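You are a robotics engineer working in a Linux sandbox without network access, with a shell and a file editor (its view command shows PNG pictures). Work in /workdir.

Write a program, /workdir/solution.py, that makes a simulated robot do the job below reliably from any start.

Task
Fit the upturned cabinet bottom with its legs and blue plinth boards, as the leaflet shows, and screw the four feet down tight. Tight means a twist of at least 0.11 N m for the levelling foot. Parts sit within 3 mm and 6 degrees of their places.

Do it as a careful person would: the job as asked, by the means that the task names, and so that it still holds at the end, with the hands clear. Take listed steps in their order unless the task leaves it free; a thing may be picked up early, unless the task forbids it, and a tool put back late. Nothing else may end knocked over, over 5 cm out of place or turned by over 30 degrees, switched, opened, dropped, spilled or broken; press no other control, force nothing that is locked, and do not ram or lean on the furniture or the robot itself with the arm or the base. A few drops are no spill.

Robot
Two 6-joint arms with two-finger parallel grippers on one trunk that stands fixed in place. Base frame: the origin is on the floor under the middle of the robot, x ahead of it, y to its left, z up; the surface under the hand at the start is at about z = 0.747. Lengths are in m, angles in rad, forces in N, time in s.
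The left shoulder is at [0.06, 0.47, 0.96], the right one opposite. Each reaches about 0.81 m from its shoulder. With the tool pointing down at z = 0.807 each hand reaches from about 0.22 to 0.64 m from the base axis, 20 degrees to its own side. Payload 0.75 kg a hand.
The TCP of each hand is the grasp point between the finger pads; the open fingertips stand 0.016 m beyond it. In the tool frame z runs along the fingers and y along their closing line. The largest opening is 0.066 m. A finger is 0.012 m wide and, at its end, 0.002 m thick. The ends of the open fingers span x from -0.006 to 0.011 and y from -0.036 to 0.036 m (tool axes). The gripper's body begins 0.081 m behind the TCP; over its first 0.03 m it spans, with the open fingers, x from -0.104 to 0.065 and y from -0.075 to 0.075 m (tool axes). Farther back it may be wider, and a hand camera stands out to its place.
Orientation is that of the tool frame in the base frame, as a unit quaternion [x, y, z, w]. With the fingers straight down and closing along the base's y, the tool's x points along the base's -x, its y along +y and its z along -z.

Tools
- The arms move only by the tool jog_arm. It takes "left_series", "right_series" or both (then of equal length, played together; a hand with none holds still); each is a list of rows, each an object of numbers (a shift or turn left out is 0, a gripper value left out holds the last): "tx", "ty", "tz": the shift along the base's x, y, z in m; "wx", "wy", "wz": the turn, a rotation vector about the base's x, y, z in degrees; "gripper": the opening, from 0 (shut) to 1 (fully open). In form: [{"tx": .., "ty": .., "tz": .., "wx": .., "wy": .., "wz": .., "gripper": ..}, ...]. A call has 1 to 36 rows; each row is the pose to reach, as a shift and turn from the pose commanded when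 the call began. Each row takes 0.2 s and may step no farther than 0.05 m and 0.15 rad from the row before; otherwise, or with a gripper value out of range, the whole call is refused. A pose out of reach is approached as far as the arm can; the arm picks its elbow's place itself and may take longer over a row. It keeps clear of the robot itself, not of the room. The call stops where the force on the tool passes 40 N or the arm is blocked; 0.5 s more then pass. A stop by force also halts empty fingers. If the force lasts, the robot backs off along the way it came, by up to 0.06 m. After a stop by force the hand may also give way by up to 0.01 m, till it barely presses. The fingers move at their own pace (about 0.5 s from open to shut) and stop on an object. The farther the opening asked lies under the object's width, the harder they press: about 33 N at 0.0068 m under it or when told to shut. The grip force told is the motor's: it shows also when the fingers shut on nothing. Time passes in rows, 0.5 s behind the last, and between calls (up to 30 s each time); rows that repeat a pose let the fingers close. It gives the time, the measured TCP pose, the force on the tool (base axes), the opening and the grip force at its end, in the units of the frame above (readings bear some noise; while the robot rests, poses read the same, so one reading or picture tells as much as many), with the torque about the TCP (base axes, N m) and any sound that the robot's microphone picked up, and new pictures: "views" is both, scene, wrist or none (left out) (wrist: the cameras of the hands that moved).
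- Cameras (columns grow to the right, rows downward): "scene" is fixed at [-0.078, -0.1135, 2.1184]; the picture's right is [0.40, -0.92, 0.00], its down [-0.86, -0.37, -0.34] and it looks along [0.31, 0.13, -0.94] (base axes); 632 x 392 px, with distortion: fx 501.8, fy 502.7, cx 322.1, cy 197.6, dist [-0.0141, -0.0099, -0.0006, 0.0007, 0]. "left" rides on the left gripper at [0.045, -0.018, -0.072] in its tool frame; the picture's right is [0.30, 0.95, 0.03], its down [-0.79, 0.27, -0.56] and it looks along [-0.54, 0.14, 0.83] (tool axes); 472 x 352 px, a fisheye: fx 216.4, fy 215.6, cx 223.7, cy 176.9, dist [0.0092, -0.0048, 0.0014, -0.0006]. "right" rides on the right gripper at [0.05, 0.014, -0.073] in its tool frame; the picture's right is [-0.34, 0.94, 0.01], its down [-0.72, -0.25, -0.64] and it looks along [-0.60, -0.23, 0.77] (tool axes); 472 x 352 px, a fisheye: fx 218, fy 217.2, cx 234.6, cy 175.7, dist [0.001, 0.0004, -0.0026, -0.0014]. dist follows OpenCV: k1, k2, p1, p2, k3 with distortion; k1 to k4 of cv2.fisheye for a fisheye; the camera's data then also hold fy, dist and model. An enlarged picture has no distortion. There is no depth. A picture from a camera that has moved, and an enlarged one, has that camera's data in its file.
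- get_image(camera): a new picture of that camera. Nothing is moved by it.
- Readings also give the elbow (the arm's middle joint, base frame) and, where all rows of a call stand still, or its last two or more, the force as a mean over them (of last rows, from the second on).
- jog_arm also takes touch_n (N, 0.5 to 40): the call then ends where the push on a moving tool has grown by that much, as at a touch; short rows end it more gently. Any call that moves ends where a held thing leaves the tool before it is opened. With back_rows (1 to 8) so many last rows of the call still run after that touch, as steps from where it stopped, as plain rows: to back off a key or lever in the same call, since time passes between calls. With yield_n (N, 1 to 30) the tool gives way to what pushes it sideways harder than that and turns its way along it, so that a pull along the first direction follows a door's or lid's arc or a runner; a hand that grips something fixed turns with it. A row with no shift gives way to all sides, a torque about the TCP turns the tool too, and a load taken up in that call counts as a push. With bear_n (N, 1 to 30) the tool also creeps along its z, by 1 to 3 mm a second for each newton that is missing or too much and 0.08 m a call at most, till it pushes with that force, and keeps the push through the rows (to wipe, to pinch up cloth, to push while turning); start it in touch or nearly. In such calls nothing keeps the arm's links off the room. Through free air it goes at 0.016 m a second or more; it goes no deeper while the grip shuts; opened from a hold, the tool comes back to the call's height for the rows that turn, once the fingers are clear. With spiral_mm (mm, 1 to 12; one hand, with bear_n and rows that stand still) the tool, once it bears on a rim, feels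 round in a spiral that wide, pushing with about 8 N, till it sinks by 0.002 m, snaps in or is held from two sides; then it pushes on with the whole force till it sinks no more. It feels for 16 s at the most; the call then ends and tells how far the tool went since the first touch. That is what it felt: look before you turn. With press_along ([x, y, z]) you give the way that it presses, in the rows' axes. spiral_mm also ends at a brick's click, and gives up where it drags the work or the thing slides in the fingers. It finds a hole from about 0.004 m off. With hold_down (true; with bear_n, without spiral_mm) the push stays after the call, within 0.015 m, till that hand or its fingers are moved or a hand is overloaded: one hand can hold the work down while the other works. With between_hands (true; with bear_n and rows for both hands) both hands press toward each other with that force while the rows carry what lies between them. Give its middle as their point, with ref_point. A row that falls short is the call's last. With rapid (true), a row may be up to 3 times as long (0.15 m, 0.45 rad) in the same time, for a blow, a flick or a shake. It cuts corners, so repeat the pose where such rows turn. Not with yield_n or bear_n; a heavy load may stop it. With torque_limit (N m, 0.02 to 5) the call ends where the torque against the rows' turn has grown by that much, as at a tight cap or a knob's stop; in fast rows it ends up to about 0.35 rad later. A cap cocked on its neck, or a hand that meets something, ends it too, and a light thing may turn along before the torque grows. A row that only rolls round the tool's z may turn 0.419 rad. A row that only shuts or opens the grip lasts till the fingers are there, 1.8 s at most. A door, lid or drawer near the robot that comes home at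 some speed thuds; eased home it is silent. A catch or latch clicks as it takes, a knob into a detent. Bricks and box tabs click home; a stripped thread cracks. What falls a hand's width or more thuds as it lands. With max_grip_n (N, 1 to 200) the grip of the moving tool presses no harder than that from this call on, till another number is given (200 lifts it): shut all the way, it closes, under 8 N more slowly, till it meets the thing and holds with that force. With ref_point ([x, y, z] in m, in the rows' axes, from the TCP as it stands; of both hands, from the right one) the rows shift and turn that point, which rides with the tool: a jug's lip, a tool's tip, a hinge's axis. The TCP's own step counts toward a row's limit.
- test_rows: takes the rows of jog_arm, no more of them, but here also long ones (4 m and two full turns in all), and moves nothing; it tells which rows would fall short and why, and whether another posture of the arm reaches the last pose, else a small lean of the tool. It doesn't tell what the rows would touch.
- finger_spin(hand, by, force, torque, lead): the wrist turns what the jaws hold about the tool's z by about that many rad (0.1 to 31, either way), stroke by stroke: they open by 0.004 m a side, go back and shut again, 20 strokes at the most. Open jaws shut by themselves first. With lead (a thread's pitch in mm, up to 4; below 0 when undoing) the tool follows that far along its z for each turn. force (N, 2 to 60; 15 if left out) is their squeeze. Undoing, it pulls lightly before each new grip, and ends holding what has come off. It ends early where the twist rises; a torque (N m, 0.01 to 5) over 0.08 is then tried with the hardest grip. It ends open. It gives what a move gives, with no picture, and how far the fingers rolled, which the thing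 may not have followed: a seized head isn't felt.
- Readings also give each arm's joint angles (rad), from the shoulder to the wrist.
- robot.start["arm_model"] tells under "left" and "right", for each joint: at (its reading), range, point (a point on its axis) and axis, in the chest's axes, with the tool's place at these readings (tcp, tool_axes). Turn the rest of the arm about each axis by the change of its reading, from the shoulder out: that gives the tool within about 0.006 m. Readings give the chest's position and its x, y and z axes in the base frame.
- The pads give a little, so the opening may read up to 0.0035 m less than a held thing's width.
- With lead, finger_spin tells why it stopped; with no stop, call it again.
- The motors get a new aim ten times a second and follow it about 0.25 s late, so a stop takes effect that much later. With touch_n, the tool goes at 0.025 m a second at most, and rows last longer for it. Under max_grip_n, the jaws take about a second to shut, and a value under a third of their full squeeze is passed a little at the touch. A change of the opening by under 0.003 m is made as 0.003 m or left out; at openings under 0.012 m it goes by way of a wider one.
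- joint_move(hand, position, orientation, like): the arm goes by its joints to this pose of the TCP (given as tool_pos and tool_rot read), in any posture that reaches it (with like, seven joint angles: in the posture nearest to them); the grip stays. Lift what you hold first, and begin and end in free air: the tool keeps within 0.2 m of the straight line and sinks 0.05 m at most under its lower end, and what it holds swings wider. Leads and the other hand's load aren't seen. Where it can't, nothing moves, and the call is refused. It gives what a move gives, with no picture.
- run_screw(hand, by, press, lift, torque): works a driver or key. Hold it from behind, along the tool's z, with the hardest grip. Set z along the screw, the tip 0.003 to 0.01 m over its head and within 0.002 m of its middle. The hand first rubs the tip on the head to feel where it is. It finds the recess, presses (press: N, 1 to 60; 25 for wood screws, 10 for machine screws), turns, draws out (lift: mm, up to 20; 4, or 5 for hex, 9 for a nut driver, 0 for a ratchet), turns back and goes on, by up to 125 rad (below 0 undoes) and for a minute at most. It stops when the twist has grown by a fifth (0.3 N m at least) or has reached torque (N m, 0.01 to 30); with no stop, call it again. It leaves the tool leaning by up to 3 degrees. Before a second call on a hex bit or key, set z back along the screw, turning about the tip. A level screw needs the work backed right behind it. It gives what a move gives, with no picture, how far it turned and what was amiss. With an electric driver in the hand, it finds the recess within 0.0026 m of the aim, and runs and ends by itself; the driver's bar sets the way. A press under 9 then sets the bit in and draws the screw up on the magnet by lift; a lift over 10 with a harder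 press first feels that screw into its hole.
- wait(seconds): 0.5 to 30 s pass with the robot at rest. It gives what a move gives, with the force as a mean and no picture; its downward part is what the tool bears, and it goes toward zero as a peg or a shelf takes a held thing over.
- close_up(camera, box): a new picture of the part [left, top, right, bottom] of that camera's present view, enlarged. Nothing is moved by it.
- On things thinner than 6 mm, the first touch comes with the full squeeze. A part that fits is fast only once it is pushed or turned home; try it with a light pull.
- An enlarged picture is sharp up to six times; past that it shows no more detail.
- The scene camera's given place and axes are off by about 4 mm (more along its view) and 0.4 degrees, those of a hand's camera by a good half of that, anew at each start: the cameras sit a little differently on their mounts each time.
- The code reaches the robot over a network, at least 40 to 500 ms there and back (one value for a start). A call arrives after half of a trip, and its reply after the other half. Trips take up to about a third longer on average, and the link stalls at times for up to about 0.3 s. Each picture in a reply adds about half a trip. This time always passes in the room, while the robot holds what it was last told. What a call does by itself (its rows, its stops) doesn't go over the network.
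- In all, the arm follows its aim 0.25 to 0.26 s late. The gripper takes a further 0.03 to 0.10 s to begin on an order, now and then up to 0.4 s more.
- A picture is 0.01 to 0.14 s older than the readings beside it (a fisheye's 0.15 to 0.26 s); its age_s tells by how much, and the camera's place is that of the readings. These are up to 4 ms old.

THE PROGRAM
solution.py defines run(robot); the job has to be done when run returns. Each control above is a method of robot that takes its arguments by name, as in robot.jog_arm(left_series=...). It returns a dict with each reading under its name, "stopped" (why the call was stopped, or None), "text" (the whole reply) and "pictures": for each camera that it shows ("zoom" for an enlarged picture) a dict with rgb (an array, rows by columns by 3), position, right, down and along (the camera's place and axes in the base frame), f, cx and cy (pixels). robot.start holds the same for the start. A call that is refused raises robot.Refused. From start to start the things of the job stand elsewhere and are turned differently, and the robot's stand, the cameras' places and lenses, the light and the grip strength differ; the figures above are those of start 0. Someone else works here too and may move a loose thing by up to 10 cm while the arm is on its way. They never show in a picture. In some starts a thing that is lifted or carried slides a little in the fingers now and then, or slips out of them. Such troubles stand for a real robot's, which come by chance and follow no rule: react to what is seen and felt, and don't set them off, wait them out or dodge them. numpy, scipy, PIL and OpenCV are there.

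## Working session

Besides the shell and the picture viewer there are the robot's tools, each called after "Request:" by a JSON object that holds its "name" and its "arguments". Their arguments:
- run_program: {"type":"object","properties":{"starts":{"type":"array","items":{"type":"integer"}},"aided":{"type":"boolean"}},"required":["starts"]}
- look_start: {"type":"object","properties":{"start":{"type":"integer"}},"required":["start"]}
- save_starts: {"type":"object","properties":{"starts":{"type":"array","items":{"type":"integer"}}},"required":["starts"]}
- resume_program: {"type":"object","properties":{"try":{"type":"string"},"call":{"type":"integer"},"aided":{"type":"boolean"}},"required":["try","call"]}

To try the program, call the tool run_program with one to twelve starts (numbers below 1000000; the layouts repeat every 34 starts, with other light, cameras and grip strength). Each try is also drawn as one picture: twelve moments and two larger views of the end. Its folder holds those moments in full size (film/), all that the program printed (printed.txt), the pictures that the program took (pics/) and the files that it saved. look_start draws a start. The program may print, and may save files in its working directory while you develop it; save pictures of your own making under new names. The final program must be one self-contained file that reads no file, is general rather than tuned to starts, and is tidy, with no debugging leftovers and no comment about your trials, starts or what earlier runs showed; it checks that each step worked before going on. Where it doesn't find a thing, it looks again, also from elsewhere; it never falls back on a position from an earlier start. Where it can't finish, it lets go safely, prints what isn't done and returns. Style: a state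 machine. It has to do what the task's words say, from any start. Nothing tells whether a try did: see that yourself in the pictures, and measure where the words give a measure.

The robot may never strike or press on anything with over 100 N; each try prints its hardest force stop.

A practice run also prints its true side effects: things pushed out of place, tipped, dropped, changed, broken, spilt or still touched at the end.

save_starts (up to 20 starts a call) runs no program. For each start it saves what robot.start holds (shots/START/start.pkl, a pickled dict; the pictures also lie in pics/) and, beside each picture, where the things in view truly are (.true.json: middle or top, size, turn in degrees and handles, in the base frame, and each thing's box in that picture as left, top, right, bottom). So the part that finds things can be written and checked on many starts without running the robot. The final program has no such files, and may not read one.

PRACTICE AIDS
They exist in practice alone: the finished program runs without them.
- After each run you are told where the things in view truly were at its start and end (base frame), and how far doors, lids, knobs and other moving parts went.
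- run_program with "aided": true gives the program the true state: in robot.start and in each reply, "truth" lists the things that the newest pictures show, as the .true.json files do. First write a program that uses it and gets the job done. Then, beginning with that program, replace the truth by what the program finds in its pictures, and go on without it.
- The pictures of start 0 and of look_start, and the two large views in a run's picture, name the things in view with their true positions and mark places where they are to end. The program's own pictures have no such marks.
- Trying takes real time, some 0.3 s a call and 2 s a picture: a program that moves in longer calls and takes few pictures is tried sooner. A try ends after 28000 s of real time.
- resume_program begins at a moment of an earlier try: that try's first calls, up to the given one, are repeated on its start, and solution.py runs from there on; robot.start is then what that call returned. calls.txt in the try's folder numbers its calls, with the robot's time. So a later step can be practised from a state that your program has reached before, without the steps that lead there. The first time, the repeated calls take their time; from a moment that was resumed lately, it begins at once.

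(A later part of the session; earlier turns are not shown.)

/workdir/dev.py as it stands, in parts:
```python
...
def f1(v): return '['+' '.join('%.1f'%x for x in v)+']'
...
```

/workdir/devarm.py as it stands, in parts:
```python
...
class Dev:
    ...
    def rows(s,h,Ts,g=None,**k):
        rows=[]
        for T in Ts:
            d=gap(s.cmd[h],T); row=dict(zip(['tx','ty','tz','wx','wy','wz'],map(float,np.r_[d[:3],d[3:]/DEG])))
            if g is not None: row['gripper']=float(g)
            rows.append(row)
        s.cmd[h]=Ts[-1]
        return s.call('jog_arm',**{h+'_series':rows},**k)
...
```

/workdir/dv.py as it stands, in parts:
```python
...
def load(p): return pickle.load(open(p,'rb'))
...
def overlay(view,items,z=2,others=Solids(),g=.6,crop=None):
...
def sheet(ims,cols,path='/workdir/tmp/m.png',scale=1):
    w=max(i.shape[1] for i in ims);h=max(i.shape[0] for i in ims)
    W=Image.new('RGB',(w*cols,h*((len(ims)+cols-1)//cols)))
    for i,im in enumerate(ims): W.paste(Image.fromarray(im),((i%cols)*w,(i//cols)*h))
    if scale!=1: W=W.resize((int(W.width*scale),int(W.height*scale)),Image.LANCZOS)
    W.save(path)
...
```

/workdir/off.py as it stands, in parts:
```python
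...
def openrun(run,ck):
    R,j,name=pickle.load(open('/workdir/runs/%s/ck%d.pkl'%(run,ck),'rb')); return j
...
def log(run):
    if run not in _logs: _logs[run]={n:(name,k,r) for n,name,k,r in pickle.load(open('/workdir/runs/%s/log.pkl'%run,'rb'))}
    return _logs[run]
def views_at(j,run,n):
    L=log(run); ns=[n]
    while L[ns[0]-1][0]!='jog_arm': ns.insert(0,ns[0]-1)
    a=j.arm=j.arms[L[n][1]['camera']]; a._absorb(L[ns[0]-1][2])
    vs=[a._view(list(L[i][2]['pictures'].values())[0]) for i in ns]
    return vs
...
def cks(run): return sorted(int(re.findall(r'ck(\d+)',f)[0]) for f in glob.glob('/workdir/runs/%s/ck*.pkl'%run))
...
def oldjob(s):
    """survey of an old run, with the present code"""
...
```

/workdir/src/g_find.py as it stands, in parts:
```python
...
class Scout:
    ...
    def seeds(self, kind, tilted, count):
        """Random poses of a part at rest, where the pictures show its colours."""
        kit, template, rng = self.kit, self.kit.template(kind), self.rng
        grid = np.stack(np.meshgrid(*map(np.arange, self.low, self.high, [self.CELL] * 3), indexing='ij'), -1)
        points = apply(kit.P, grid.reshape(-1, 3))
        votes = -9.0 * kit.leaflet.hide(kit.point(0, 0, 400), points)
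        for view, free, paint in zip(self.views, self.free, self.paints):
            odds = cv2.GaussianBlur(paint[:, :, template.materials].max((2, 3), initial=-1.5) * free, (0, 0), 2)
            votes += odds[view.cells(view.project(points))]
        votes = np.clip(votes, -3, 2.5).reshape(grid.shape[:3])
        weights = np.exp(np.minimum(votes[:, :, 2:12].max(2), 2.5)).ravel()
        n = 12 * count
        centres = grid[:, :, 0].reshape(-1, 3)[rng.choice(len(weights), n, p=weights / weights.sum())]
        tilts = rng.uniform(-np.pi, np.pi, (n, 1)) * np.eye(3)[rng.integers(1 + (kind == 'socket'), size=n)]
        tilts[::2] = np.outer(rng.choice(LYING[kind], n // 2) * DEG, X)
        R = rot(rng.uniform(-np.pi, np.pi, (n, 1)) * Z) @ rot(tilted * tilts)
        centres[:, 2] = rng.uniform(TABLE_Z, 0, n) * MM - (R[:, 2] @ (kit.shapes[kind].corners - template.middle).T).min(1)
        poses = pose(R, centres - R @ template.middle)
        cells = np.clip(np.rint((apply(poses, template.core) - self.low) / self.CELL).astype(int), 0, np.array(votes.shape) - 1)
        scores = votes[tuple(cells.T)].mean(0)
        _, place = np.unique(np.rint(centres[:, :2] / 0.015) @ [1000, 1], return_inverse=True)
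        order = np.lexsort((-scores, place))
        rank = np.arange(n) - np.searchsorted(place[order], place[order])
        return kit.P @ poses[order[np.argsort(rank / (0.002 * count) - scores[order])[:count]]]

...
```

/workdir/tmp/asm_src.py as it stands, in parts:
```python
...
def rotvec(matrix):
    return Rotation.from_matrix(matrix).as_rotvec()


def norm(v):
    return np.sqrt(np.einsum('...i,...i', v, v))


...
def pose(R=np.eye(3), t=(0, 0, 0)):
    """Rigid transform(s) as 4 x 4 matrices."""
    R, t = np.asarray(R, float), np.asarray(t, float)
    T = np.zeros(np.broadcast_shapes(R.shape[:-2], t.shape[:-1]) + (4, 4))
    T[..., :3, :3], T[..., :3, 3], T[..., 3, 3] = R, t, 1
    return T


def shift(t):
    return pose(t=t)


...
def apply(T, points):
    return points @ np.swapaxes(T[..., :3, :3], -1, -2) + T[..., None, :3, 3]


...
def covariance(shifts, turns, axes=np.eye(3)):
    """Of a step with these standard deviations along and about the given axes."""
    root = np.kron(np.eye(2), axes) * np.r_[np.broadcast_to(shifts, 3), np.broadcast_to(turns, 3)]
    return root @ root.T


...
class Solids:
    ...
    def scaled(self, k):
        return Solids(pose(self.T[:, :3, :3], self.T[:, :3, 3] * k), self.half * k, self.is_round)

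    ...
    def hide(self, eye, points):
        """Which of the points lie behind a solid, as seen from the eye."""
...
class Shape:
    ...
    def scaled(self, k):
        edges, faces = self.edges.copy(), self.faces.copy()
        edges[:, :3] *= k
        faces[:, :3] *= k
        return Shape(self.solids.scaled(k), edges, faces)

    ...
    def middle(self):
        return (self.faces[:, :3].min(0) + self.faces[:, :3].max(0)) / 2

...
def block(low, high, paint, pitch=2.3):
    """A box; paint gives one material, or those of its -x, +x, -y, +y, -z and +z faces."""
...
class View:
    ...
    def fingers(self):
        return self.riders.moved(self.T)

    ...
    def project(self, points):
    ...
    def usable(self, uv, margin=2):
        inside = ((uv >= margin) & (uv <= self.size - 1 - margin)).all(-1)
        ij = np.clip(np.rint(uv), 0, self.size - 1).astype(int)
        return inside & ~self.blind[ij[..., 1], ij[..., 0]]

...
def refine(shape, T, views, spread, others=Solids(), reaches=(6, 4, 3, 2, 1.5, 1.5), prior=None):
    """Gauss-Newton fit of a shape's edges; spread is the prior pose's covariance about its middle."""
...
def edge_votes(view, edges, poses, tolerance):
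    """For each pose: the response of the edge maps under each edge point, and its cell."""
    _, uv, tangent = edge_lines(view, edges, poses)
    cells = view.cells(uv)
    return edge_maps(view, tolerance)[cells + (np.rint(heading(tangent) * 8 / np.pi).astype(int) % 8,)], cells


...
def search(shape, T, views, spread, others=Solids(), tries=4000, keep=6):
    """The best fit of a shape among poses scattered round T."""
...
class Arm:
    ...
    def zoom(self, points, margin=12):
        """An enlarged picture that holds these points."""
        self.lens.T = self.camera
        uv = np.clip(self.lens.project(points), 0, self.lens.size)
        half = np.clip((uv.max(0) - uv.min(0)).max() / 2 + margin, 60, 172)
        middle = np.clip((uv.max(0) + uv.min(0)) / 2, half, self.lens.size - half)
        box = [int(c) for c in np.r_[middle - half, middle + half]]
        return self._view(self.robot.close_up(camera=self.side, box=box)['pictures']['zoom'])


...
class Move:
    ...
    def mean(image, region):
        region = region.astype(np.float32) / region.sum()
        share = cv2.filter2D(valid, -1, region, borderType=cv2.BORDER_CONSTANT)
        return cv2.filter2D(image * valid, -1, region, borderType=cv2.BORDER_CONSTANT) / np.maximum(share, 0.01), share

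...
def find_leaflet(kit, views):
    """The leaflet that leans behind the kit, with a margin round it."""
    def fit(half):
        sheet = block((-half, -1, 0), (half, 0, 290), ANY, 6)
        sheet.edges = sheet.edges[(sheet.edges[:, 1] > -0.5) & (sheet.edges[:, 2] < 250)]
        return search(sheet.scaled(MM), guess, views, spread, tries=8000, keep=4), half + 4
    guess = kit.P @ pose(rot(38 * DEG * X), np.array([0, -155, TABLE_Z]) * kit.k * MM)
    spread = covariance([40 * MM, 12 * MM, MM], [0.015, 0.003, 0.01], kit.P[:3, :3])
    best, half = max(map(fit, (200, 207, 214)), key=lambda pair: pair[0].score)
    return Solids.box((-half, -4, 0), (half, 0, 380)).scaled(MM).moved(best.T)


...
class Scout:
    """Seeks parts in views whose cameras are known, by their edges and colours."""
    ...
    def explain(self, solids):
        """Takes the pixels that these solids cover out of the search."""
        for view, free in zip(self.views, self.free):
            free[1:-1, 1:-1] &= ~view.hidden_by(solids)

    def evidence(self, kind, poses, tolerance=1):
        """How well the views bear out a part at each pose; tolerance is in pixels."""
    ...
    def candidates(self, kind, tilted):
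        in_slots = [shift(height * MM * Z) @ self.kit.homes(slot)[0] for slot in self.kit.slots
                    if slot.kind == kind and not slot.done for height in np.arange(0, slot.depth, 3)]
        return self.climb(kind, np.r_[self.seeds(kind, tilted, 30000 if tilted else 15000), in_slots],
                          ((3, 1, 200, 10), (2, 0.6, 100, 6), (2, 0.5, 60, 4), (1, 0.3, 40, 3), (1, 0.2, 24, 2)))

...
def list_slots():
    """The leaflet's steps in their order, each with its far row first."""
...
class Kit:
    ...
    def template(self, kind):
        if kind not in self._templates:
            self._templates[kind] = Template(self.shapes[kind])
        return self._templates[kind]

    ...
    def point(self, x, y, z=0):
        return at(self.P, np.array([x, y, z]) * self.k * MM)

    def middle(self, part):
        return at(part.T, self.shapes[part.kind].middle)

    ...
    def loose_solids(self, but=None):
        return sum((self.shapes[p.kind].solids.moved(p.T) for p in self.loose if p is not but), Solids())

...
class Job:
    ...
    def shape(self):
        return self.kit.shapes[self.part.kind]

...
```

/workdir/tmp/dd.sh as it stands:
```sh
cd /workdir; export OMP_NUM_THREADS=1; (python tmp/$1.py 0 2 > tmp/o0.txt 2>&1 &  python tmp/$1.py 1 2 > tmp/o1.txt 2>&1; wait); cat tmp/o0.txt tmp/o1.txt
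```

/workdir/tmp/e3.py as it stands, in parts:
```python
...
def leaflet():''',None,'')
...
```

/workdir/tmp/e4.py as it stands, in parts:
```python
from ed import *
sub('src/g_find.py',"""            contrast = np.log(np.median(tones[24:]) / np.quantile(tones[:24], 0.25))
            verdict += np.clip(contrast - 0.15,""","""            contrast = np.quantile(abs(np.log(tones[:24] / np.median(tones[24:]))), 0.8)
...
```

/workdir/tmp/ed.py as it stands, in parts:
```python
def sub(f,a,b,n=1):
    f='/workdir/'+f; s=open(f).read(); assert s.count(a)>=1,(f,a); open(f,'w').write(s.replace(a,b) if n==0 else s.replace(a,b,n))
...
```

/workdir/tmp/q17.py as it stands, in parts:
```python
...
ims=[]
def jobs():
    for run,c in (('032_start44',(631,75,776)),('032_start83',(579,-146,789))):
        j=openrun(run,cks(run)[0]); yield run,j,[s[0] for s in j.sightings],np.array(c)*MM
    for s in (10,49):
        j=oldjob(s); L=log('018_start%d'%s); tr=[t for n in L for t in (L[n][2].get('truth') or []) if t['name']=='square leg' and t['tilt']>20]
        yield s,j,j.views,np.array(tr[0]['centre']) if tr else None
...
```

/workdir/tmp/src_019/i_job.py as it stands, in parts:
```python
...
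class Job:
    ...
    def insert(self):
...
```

```bash
cd /workdir && cat > tmp/q18.py <<'E'
from q17 import *
import itertools
out=[]
for run,j,vs,c in itertools.islice(jobs(),2):
    kit=j.kit; kit._templates={}; sh=kit.shapes['leg']
    R=kit.P[:3,:3]@rot(41*DEG*X); T=pose(R,c-R@sh.middle)
    T=search(sh,T,vs,covariance(8*MM,.1),tries=30000).T
    L=kit.leaflet
    print(f1(apply(inv(L.T[0])@T,sh.corners)[:,1]*1e3-2), (inv(kit.P)@L.T[0]@shift([0,.002,-.19])).round(4).tolist(),L.half)
    print([t for t in log(run)[23][2].get('truth',[]) if t['name'] not in KIND])
    sheet_=block((-L.half[0,0]*1e3+4,1,-190),(L.half[0,0]*1e3-4,2,100),ANY,6).scaled(MM)
    for v in vs:
        if v.usable(v.project(c),5) and not v.fingers.hide(v.eye,c[None])[0]: ims.append(overlay(v,[(sh,T),(sheet_,L.T[0],(0,0,255))],z=2,g=.8))
sheet(ims[:2]+ims[-3:-1],2)
E
cd tmp; timeout 550 python q18.py | cut -c1-900 | head -90
```

```text
[-5.0 -4.6 -10.2 -9.9 18.9 19.3 13.7 14.0 -3.9 17.8 -3.5 18.2 -9.2 12.6 -8.8 13.0 -5.1 -10.2 18.8 13.7 -4.7 -9.8 19.2 14.1] [[1.0, -0.0029, 0.0027, -0.0026], [0.004, 0.7859, -0.6183, -0.1381], [-0.0003, 0.6183, 0.7859, -0.0252], [0.0, 0.0, 0.0, 1.0]] [[0.21 0.   0.19]]
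[]
[-8.3 -7.8 -8.7 -8.3 16.2 16.7 15.7 16.2 -7.2 15.1 -6.7 15.6 -7.7 14.6 -7.2 15.1 -8.3 -8.8 16.2 15.7 -7.8 -8.3 16.7 16.2] [[1.0, -0.0011, 0.001, -0.0005], [0.0015, 0.7856, -0.6187, -0.14], [-0.0001, 0.6187, 0.7856, -0.0256], [0.0, 0.0, 0.0, 1.0]] [[0.2  0.   0.19]]
[]
```

View /workdir/tmp/m.png

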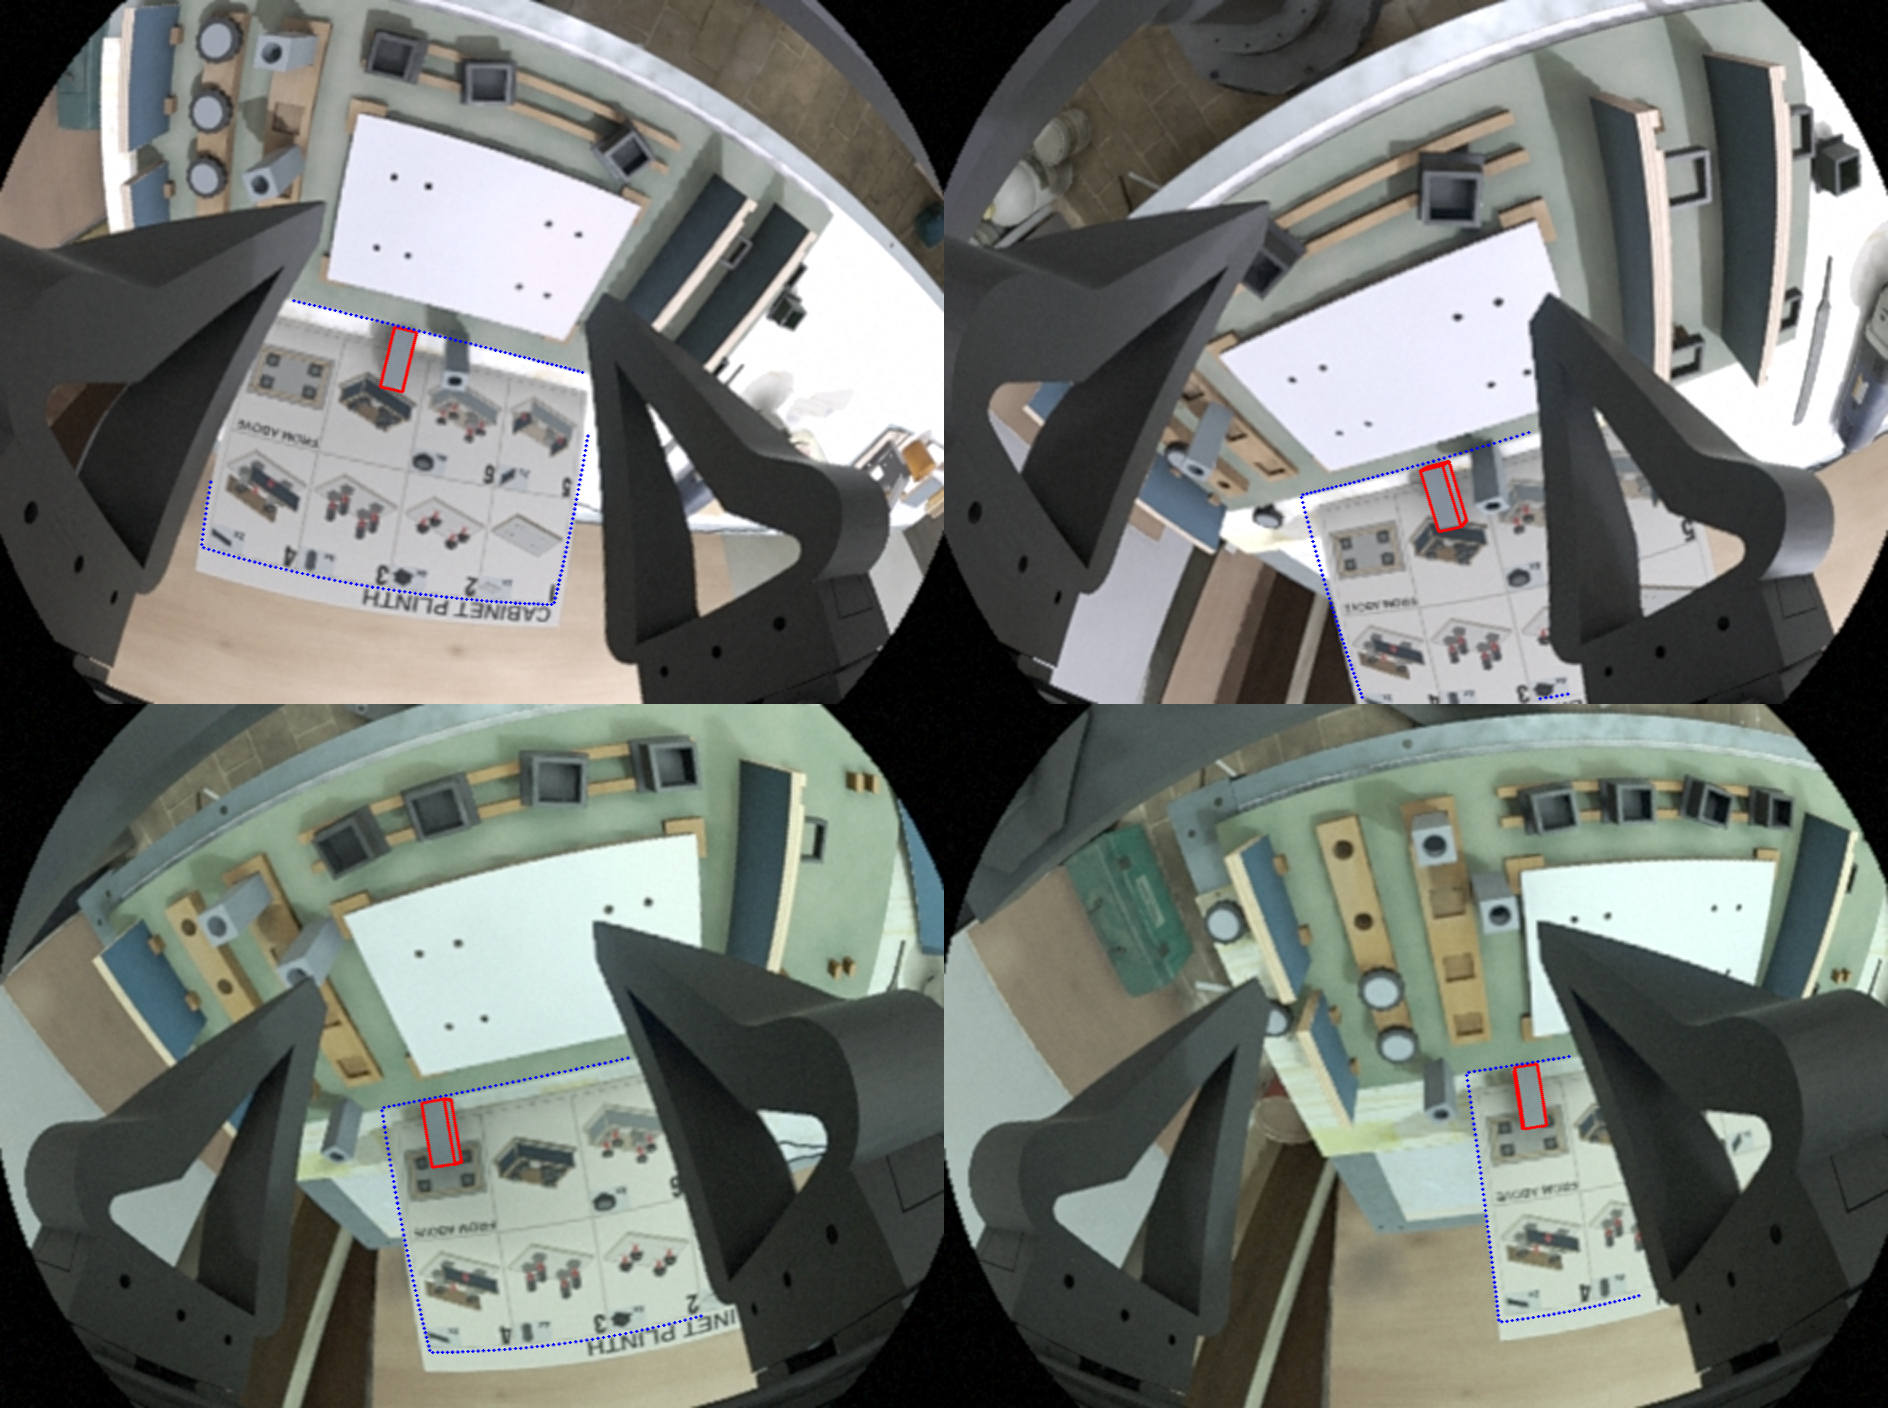

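```bash
cd /workdir && python - <<'E'
import json,glob
f=sorted(glob.glob('shots/10/**/*.true.json',recursive=True)); 
for x in f: 
    d=json.load(open(x)); d=d if isinstance(d,list) else d.get('things',d)
    print(x,set(t['name'] for t in d))
E
cat > tmp/q19.py <<'E'
import sys; sys.path.insert(0,'/workdir')
from off import *
cv2.setNumThreads(1)
runs=[os.path.basename(r) for r in sorted(glob.glob('/workdir/runs/0[23][0-9]_start*')) if int(os.path.basename(r)[:3])>=28 and cks(os.path.basename(r)) and cks(os.path.basename(r))[0]<40]
for run in runs[int(sys.argv[1])::int(sys.argv[2])]:
    j=openrun(run,cks(run)[0]); kit=j.kit; vs=[s[0] for s in j.sightings]
    guess = kit.P @ pose(rot(38 * DEG * X), np.array([0, -160, TABLE_Z]) * kit.k * MM)
    spread = covariance([20 * MM, 5 * MM, MM], [0.015, 0.003, 0.01], kit.P[:3, :3])
    def fit(half,h,T,tries):
        s = block((-half, -1, 0), (half, 0, h), ANY, 6); s.edges = s.edges[(s.edges[:, 1] > -0.5)]
        s=s.scaled(MM*kit.k)
        return (search(s, T, vs, spread, tries=tries, keep=2) if tries else refine(s,T,vs,spread)),half,h
    b=max((fit(half,h,guess,3000) for half in (212,218) for h in (325,340)),key=lambda p:p[0].score)
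    for _ in range(2): b=max((fit(b[1]+i,b[2]+k,b[0].T,0) for i in (-2,0,2) for k in (-6,-3,0,3,6)),key=lambda p:p[0].score)
    L=inv(kit.P)@b[0].T; o=inv(kit.P)@kit.leaflet.T[0]@shift([0,.002,-.19])
    print(run,'k %.3f score %.2f'%(kit.k,b[0].score),b[1:],f1(L[:3,3]/kit.k/MM),f1(rotvec(L[:3,:3])/DEG),'old',f1(o[:3,3]/kit.k/MM),flush=True)
E
timeout 550 bash tmp/dd.sh q19
```

```text
shots/10/pics/000_left.true.json {'levelling foot', 'leg socket', 'short plinth board', 'long plinth board', 'square leg'}
shots/10/pics/000_right.true.json {'levelling foot', 'leg socket', 'short plinth board', 'long plinth board', 'square leg'}
shots/10/pics/000_scene.true.json {'levelling foot', 'leg socket', 'short plinth board', 'long plinth board', 'square leg'}
028_start3 k 0.944 score 0.39 (222, 322) [-3.9 -148.8 -26.5] [38.8 0.1 0.2] old [0.0 -143.0 -36.2]
028_start5 k 0.972 score 0.61 (208, 325) [-0.6 -146.5 -25.5] [38.3 0.1 0.2] old [0.0 -146.5 -31.8]
031_start35 k 0.986 score 0.42 (210, 325) [0.2 -161.4 -27.5] [37.7 0.1 0.3] old [-0.1 -147.8 -27.5]
031_start56 k 0.944 score 0.56 (222, 346) [-0.8 -146.0 -25.0] [38.7 0.1 0.2] old [-3.3 -146.7 -27.0]
032_start44 k 0.931 score 0.52 (220, 346) [-0.9 -146.8 -25.1] [39.2 0.1 0.4] old [-2.8 -148.4 -27.0]
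032_start65 k 0.948 score 0.48 (222, 340) [61.4 -169.1 -27.4] [37.3 -0.2 -0.4] old [67.6 -168.7 -27.2]
028_start4 k 0.995 score 0.48 (210, 316) [-1.9 -161.5 -27.5] [38.0 0.0 0.1] old [0.0 -149.4 -28.2]
028_start7 k 0.942 score 0.49 (222, 349) [-7.3 -173.1 -27.7] [37.2 0.0 0.1] old [0.0 -142.7 -36.7]
031_start48 k 0.990 score 0.42 (220, 316) [-18.8 -147.3 -26.3] [39.3 0.2 0.5] old [-0.8 -146.4 -27.3]
031_start88 k 0.945 score 0.58 (220, 343) [-2.8 -147.7 -25.6] [38.9 0.3 0.8] old [-1.7 -149.6 -27.0]
032_start48 k 0.990 score 0.43 (220, 316) [-18.6 -146.9 -25.8] [39.5 0.2 0.5] old [-0.6 -146.3 -27.3]
032_start83 k 0.951 score 0.53 (212, 331) [-2.2 -146.4 -26.4] [38.4 0.2 0.4] old [-0.5 -147.2 -27.0]
```

```bash
cd /workdir && cat tmp/ed.py && python - <<'E'
import sys; sys.path.insert(0,'/workdir/tmp')
from ed import *
sub('g_find','''    """The leaflet that leans behind the kit, with a margin round it."""
    def fit(half):
        sheet = block((-half, -1, 0), (half, 0, 290), ANY, 6)
        sheet.edges = sheet.edges[(sheet.edges[:, 1] > -0.5) & (sheet.edges[:, 2] < 250)]
        return search(sheet.scaled(MM), guess, views, spread, tries=8000, keep=4), half + 4
    guess = kit.P @ pose(rot(38 * DEG * X), np.array([0, -155, TABLE_Z]) * kit.k * MM)
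    spread = covariance([40 * MM, 12 * MM, MM], [0.015, 0.003, 0.01], kit.P[:3, :3])''','''    """The leaflet that leans behind the kit board, found by its side edges, with a margin round it."""
    def fit(half):
        sheet = block((-half, -1, 0), (half, 0, 290), ANY, 6)
        sheet.edges = sheet.edges[(sheet.edges[:, 1] > -0.5) & (sheet.edges[:, 5] > 0.5)]
        return search(sheet.scaled(MM), guess, views, spread, tries=8000, keep=4), half + 4
    guess = kit.P @ pose(rot(38.5 * DEG * X), np.array([0, -160, TABLE_Z]) * kit.k * MM)
    spread = covariance([50 * MM, MM, 0.5 * MM], [0.004, 0.002, 0.003], kit.P[:3, :3])''')
E
cat > tmp/q18.py <<'E'
from q17 import *
import itertools
cv2.setNumThreads(1)
def jobs2():
    for run,c in (('032_start44',(631,75,776)),('032_start83',(579,-146,789))):
        j=openrun(run,cks(run)[0]); yield run,j,[s[0] for s in j.sightings],np.array(c)*MM
    j=oldjob(49); yield 49,j,j.views,j.kit.point(-140,-168,8)
for run,j,vs,c in jobs2():
    kit=j.kit; kit._templates={}; sh=kit.shapes['leg']; kit.slots=list_slots()
    kit.leaflet=L=find_leaflet(kit,vs)
    R=kit.P[:3,:3]@rot(41*DEG*X); T=pose(R,c-R@sh.middle)
    T=search(sh,T,vs,covariance(8*MM,.1),tries=30000).T
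    print(run,'%.1f'%(apply(inv(L.T[0])@T,sh.corners)[:,1].min()*1e3-2),f1((inv(kit.P)@L.T[0]@shift([0,.002,-.19]))[:3,3]/kit.k/MM))
    kit.loose=[p for p in kit.loose if norm(kit.middle(p)-c)>.03]
    sc=Scout(kit,vs); sc.explain(kit.loose_solids())
    tp=kit.template('leg')
    for view,free,paint in zip(vs,sc.free,sc.paints):
        Tt=T[None]; sight = at(inv(Tt), view.eye) - tp.middle
        way, weight = (sight @ WAYS.T).argmax(1), np.minimum(0.4 / norm(sight), 1) ** 2
        edges, faces, beside = (rows[way] for rows in (tp.edges, tp.faces, tp.beside))
        votes, cells = edge_votes(view, edges, Tt, 1); fr=free[cells].mean(); lines = ((votes - 0.41) * free[cells]).mean(1)
        cells = view.cells(view.project(apply(Tt, faces[..., :3])))
        col=[(paint[cells + (faces[..., 6].astype(int), np.full(faces.shape[:2],u))] * free[cells]).mean() for u in (0,1)]
        cells = view.cells(view.project(apply(Tt, beside)))
        spill = (paint[cells][:, :, tp.materials].max((2, 3), initial=0) * free[cells]).mean(1)
        print('   w %.2f free %.2f lines %.2f col %.2f %.2f spill %.2f'%(weight[0],fr,lines[0],*col,spill[0]))
    C=np.concatenate([sc.candidates('leg',t) for t in (0,1)]); ev=sc.evidence('leg',C)
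    for i in np.argsort(-ev)[:5]: print('  ',round(ev[i],1),f1(at(inv(kit.P)@C[i],sh.middle)/kit.k/MM),round(np.arccos(C[i,2,2].clip(-1,1))/DEG))
E
cd tmp; timeout 550 python q18.py | cut -c1-200 | head -90
```

```text
def sub(f,a,b,n=1):
    f='/workdir/'+f; s=open(f).read(); assert s.count(a)>=1,(f,a); open(f,'w').write(s.replace(a,b) if n==0 else s.replace(a,b,n))
def between(f,a,b,new):
    f='/workdir/'+f; s=open(f).read(); i=s.index(a); k=s.index(b,i+1) if b else len(s); open(f,'w').write(s[:i]+new+s[k:])
032_start44 -10.2 [-2.8 -148.4 -27.0]
   w 0.71 free 1.00 lines 0.15 col 1.69 1.71 spill 0.82
   w 0.78 free 1.00 lines -0.01 col 0.82 2.02 spill 0.73
   w 0.57 free 0.00 lines 0.00 col 0.00 0.00 spill 0.00
   w 0.41 free 0.60 lines -0.00 col 0.71 0.23 spill 0.61
   w 0.78 free 1.00 lines 0.16 col 1.63 1.74 spill 0.62
   w 0.64 free 0.00 lines 0.00 col 0.00 0.00 spill 0.00
   w 0.60 free 1.00 lines 0.16 col 0.33 1.38 spill 0.64
   3.9 [-41.3 -169.4 5.2] 137
   1.4 [-328.2 207.9 22.3] 34
   1.2 [-240.5 207.0 7.7] 91
   1.2 [524.0 215.1 0.0] 82
   1.2 [-317.5 208.5 -1.4] 72
032_start83 -8.8 [-0.5 -147.2 -27.0]
   w 0.64 free 0.07 lines 0.00 col 0.03 0.02 spill 0.05
   w 0.66 free 1.00 lines -0.10 col 1.52 1.07 spill 0.69
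   w 0.47 free 0.00 lines 0.00 col 0.00 0.00 spill 0.00
   w 0.34 free 1.00 lines -0.04 col 1.77 0.79 spill 0.82
   w 0.76 free 1.00 lines -0.03 col 1.44 1.16 spill 1.13
   w 0.68 free 1.00 lines 0.01 col 0.82 1.27 spill 0.71
   w 0.74 free 1.00 lines 0.16 col 0.49 0.72 spill 0.38
   1.8 [-77.6 205.8 -6.1] 87
   1.8 [27.5 202.1 20.4] 132
   1.7 [-24.2 204.2 -2.4] 105
   1.7 [533.2 208.7 7.7] 167
   1.7 [-3.8 202.6 3.0] 125
49 -8.8 [0.0 -147.5 -27.0]
   w 0.67 free 0.11 lines 0.01 col 0.03 0.01 spill 0.00
   w 0.69 free 1.00 lines -0.00 col 1.89 0.53 spill 0.47
   w 0.49 free 0.26 lines 0.00 col 0.44 -0.03 spill 0.02
   w 0.33 free 1.00 lines 0.10 col 1.85 -0.05 spill 0.55
   w 0.82 free 1.00 lines -0.07 col 1.69 1.01 spill 0.82
   w 0.74 free 1.00 lines 0.08 col 1.42 1.34 spill 0.37
   w 0.79 free 1.00 lines 0.12 col 1.04 0.40 spill 0.13
   3.9 [167.9 204.3 -6.9] 96
   3.6 [35.6 202.5 -4.4] 97
   2.4 [-144.9 -167.3 8.6] 154
   2.4 [-56.1 200.7 20.1] 134
   2.3 [-36.3 202.6 -1.2] 116Traceback (most recent call last):
  File "<stdin>", line 3, in <module>
  File "/workdir/tmp/ed.py", line 2, in sub
    f='/workdir/'+f; s=open(f).read(); assert s.count(a)>=1,(f,a); open(f,'w').write(s.replace(a,b) if n==0 else s.replace(a,b,n))
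                       ~~~~^^^
FileNotFoundError: [Errno 2] No such file or directory: '/workdir/g_find'
```

```bash
cd /workdir && python - <<'E'
import sys; sys.path.insert(0,'/workdir/tmp')
from ed import *
sub('src/g_find.py','''    """The leaflet that leans behind the kit, with a margin round it."""
    def fit(half):
        sheet = block((-half, -1, 0), (half, 0, 290), ANY, 6)
        sheet.edges = sheet.edges[(sheet.edges[:, 1] > -0.5) & (sheet.edges[:, 2] < 250)]
        return search(sheet.scaled(MM), guess, views, spread, tries=8000, keep=4), half + 4
    guess = kit.P @ pose(rot(38 * DEG * X), np.array([0, -155, TABLE_Z]) * kit.k * MM)
    spread = covariance([40 * MM, 12 * MM, MM], [0.015, 0.003, 0.01], kit.P[:3, :3])''','''    """The leaflet that leans behind the kit board, found by its side edges, with a margin round it."""
    def fit(half):
        sheet = block((-half, -1, 0), (half, 0, 290), ANY, 6)
        sheet.edges = sheet.edges[(sheet.edges[:, 1] > -0.5) & (sheet.edges[:, 5] > 0.5)]
        return search(sheet.scaled(MM), guess, views, spread, tries=8000, keep=4), half + 4
    guess = kit.P @ pose(rot(38.5 * DEG * X), np.array([0, -160, TABLE_Z]) * kit.k * MM)
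    spread = covariance([50 * MM, MM, 0.5 * MM], [0.004, 0.002, 0.003], kit.P[:3, :3])''')
E
cat > tmp/q20.py <<'E'
from q17 import *
run='032_start44'; j=openrun(run,31); kit=j.kit; kit._templates={}; c=np.array((631,75,776))*MM; sh=kit.shapes['leg']
v0=[s[0] for s in j.sightings]
kit.leaflet=find_leaflet(kit,v0)
vs=[views_at(j,run,n)[-1] for n in (27,29,31)]
R=kit.P[:3,:3]@rot(41*DEG*X); T=pose(R,c-R@sh.middle)
T=search(sh,T,v0,covariance(8*MM,.1),tries=30000).T
sc=Scout(kit,vs,c,.16); sc.explain(kit.loose_solids()); print(sc.evidence('leg',np.array([T,T@sh.flip])),[norm(v.eye-c) for v in vs])
C=np.concatenate([sc.candidates('leg',t) for t in (0,1)]); ev=sc.evidence('leg',C)
for i in np.argsort(-ev)[:5]: print('  ',round(ev[i],1),f1(at(inv(kit.P)@C[i],sh.middle)/kit.k/MM),round(np.arccos(C[i,2,2].clip(-1,1))/DEG))
ims=[overlay(v,[(sh,T)],z=1,g=.8) for v in vs]+[np.repeat(np.clip(p[1:-1,1:-1,GREY].max(-1)*60+120,0,255).astype(np.uint8)[...,None],3,2) for p in sc.paints]
sheet(ims,3,scale=1.3)
L=log(run); print([(n,L[n][1],L[n][2]['pictures']['zoom']['rgb'].shape,L[n][2]['pictures']['zoom']['f']) for n in L if L[n][0]=='close_up'])
E
cd tmp; timeout 550 python q20.py | cut -c1-600 | head -90
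```

```text
[0.92 1.43] [np.float64(0.2492461216842929), np.float64(0.2884249044556995), np.float64(0.24778736520796657)]
   2.3 [-40.7 -169.3 4.1] 48
   0.0 [84.9 -52.1 18.9] 87
   -0.4 [-96.7 -76.0 -7.4] 90
   -0.4 [61.5 -205.0 17.9] 34
   -0.5 [-120.5 -52.5 -4.2] 92
[(48, {'camera': 'right', 'box': [123, 0, 297, 174]}, (472, 472, 3), 365.8), (50, {'camera': 'right', 'box': [117, 1, 306, 190]}, (472, 472, 3), 339.5), (56, {'camera': 'right', 'box': [98, 1, 337, 239]}, (472, 472, 3), 259.5)]
```

View /workdir/tmp/m.png

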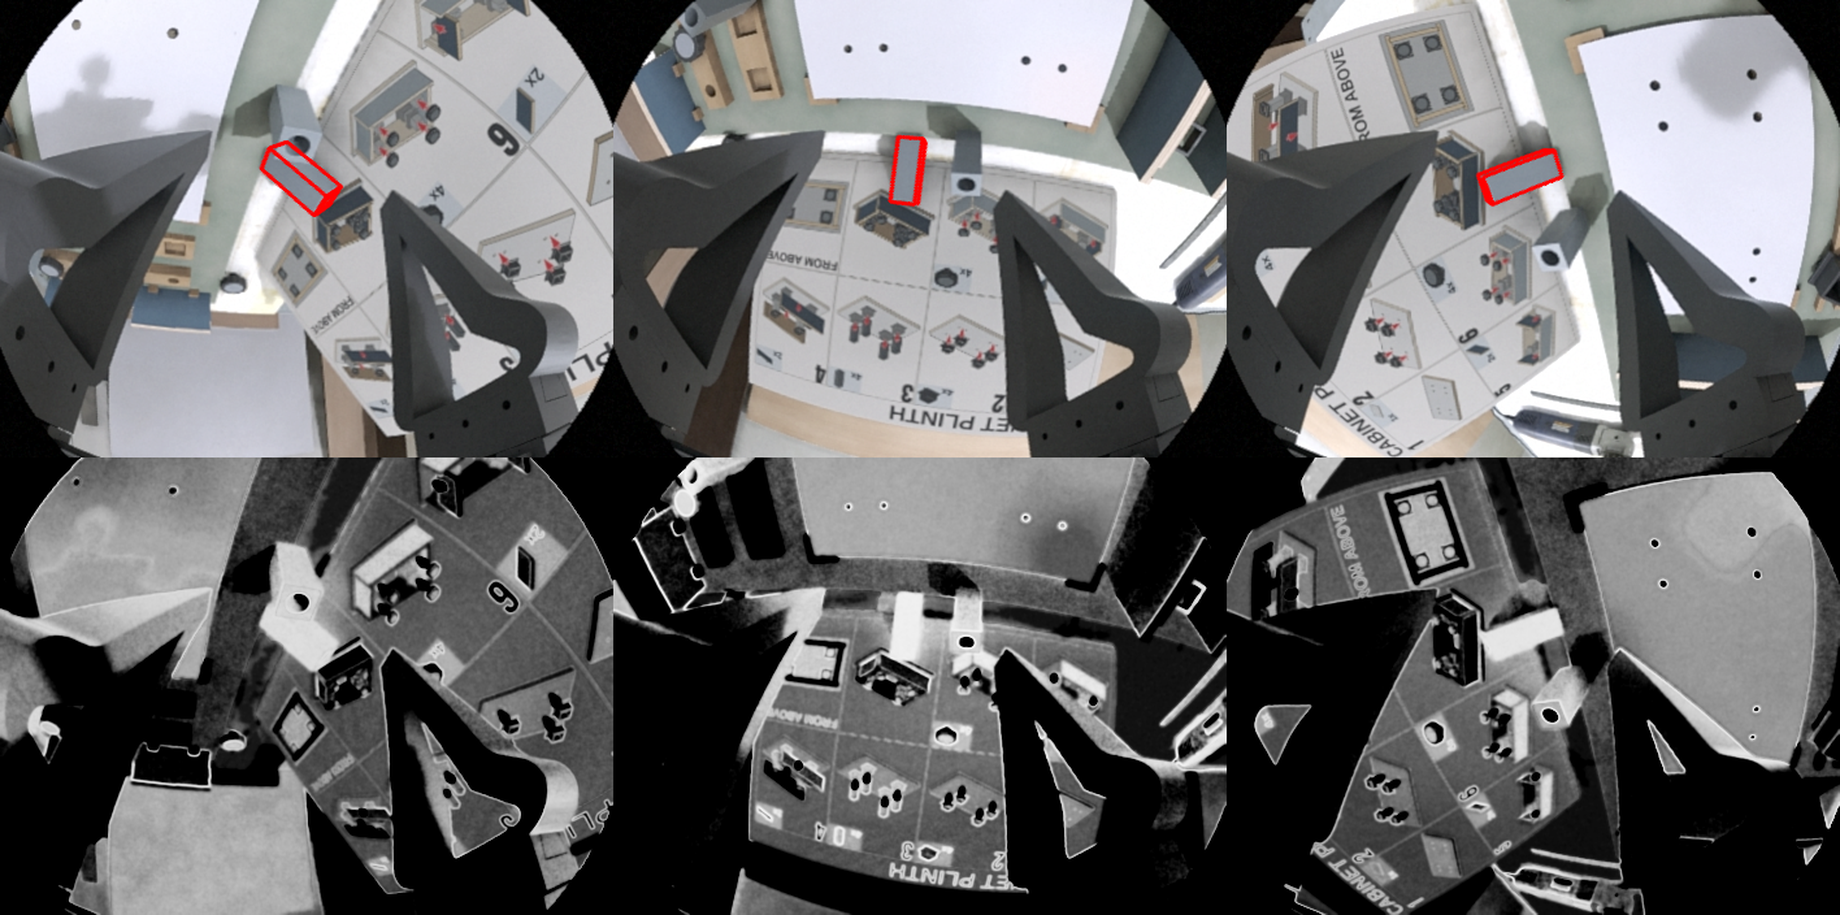

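```bash
cd /workdir && cat > tmp/q21.py <<'E'
from q17 import *
o=[]
for r in sorted(glob.glob('/workdir/runs/0[23][0-9]_start*')):
    run=os.path.basename(r)
    if int(run[:3])>=26 and cks(run) and cks(run)[0]<40:
        try: kit=openrun(run,cks(run)[0]).kit
        except Exception as e: continue
        o+=[(*at(inv(kit.P),kit.middle(p))/MM,p.evidence,p.kind,run) for p in kit.loose]
for s in (0,1,2,13,14,21,22,24,29,31,49,51,54,64):
    kit=oldjob(s).kit; o+=[(*at(inv(kit.P),kit.middle(p))/MM,p.evidence,p.kind,s) for p in kit.loose]
for key in (lambda r:-r[1],lambda r:r[1],lambda r:r[0],lambda r:-r[0],lambda r:r[3]):
    print('; '.join('%d,%d,%d ev%.1f %s %s'%r for r in sorted(o,key=key)[:9]))
E
cd tmp; timeout 550 python q21.py | cut -c1-700
```

```text
92,193,0 ev2.5 leg 49; -36,156,7 ev5.2 socket 2; 118,155,2 ev8.6 socket 027_start5; 117,155,2 ev8.7 socket 028_start5; -124,154,4 ev4.1 socket 0; -27,153,1 ev5.5 socket 1; -142,153,1 ev5.5 socket 13; -140,153,0 ev6.1 socket 027_start4; -140,152,0 ev6.0 socket 028_start4
-277,-203,-15 ev2.7 foot 64; -260,-186,-13 ev4.7 leg 14; -260,-185,-15 ev3.7 leg 032_start48; -260,-185,-14 ev3.8 leg 031_start48; -260,-180,-16 ev5.7 leg 31; -259,-179,-15 ev4.2 leg 032_start65; -282,-166,0 ev4.6 foot 24; -237,-156,7 ev6.4 leg 031_start56; -236,-154,8 ev7.3 leg 22
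-386,34,-10 ev4.6 foot 29; -385,-141,-10 ev6.4 foot 031_start56; -383,-144,-13 ev6.5 foot 22; -383,93,-16 ev6.5 foot 13; -382,47,-14 ev8.7 foot 031_start56; -382,-77,-11 ev6.7 foot 032_start65; -382,-3,-11 ev5.0 foot 2; -381,74,-9 ev5.9 foot 64; -381,47,-12 ev7.4 foot 22
427,50,-4 ev4.0 long 032_start83; 426,50,-2 ev4.6 long 49; 421,37,-10 ev4.2 long 2; 415,-37,-10 ev4.5 long 032_start65; 401,42,-9 ev6.0 socket 54; 396,40,-8 ev6.1 socket 031_start88; 389,-14,-5 ev5.9 socket 0; 386,87,-10 ev4.7 socket 21; 385,-15,3 ev3.1 long 64
92,193,0 ev2.5 leg 49; -277,-203,-15 ev2.7 foot 64; 385,-15,3 ev3.1 long 64; -316,-56,20 ev3.1 short 24; -380,-75,-7 ev3.4 foot 31; -319,-58,18 ev3.5 short 027_start7; 375,9,16 ev3.6 long 031_start35; -159,-124,19 ev3.6 leg 2; -320,-57,19 ev3.7 short 028_start7
```

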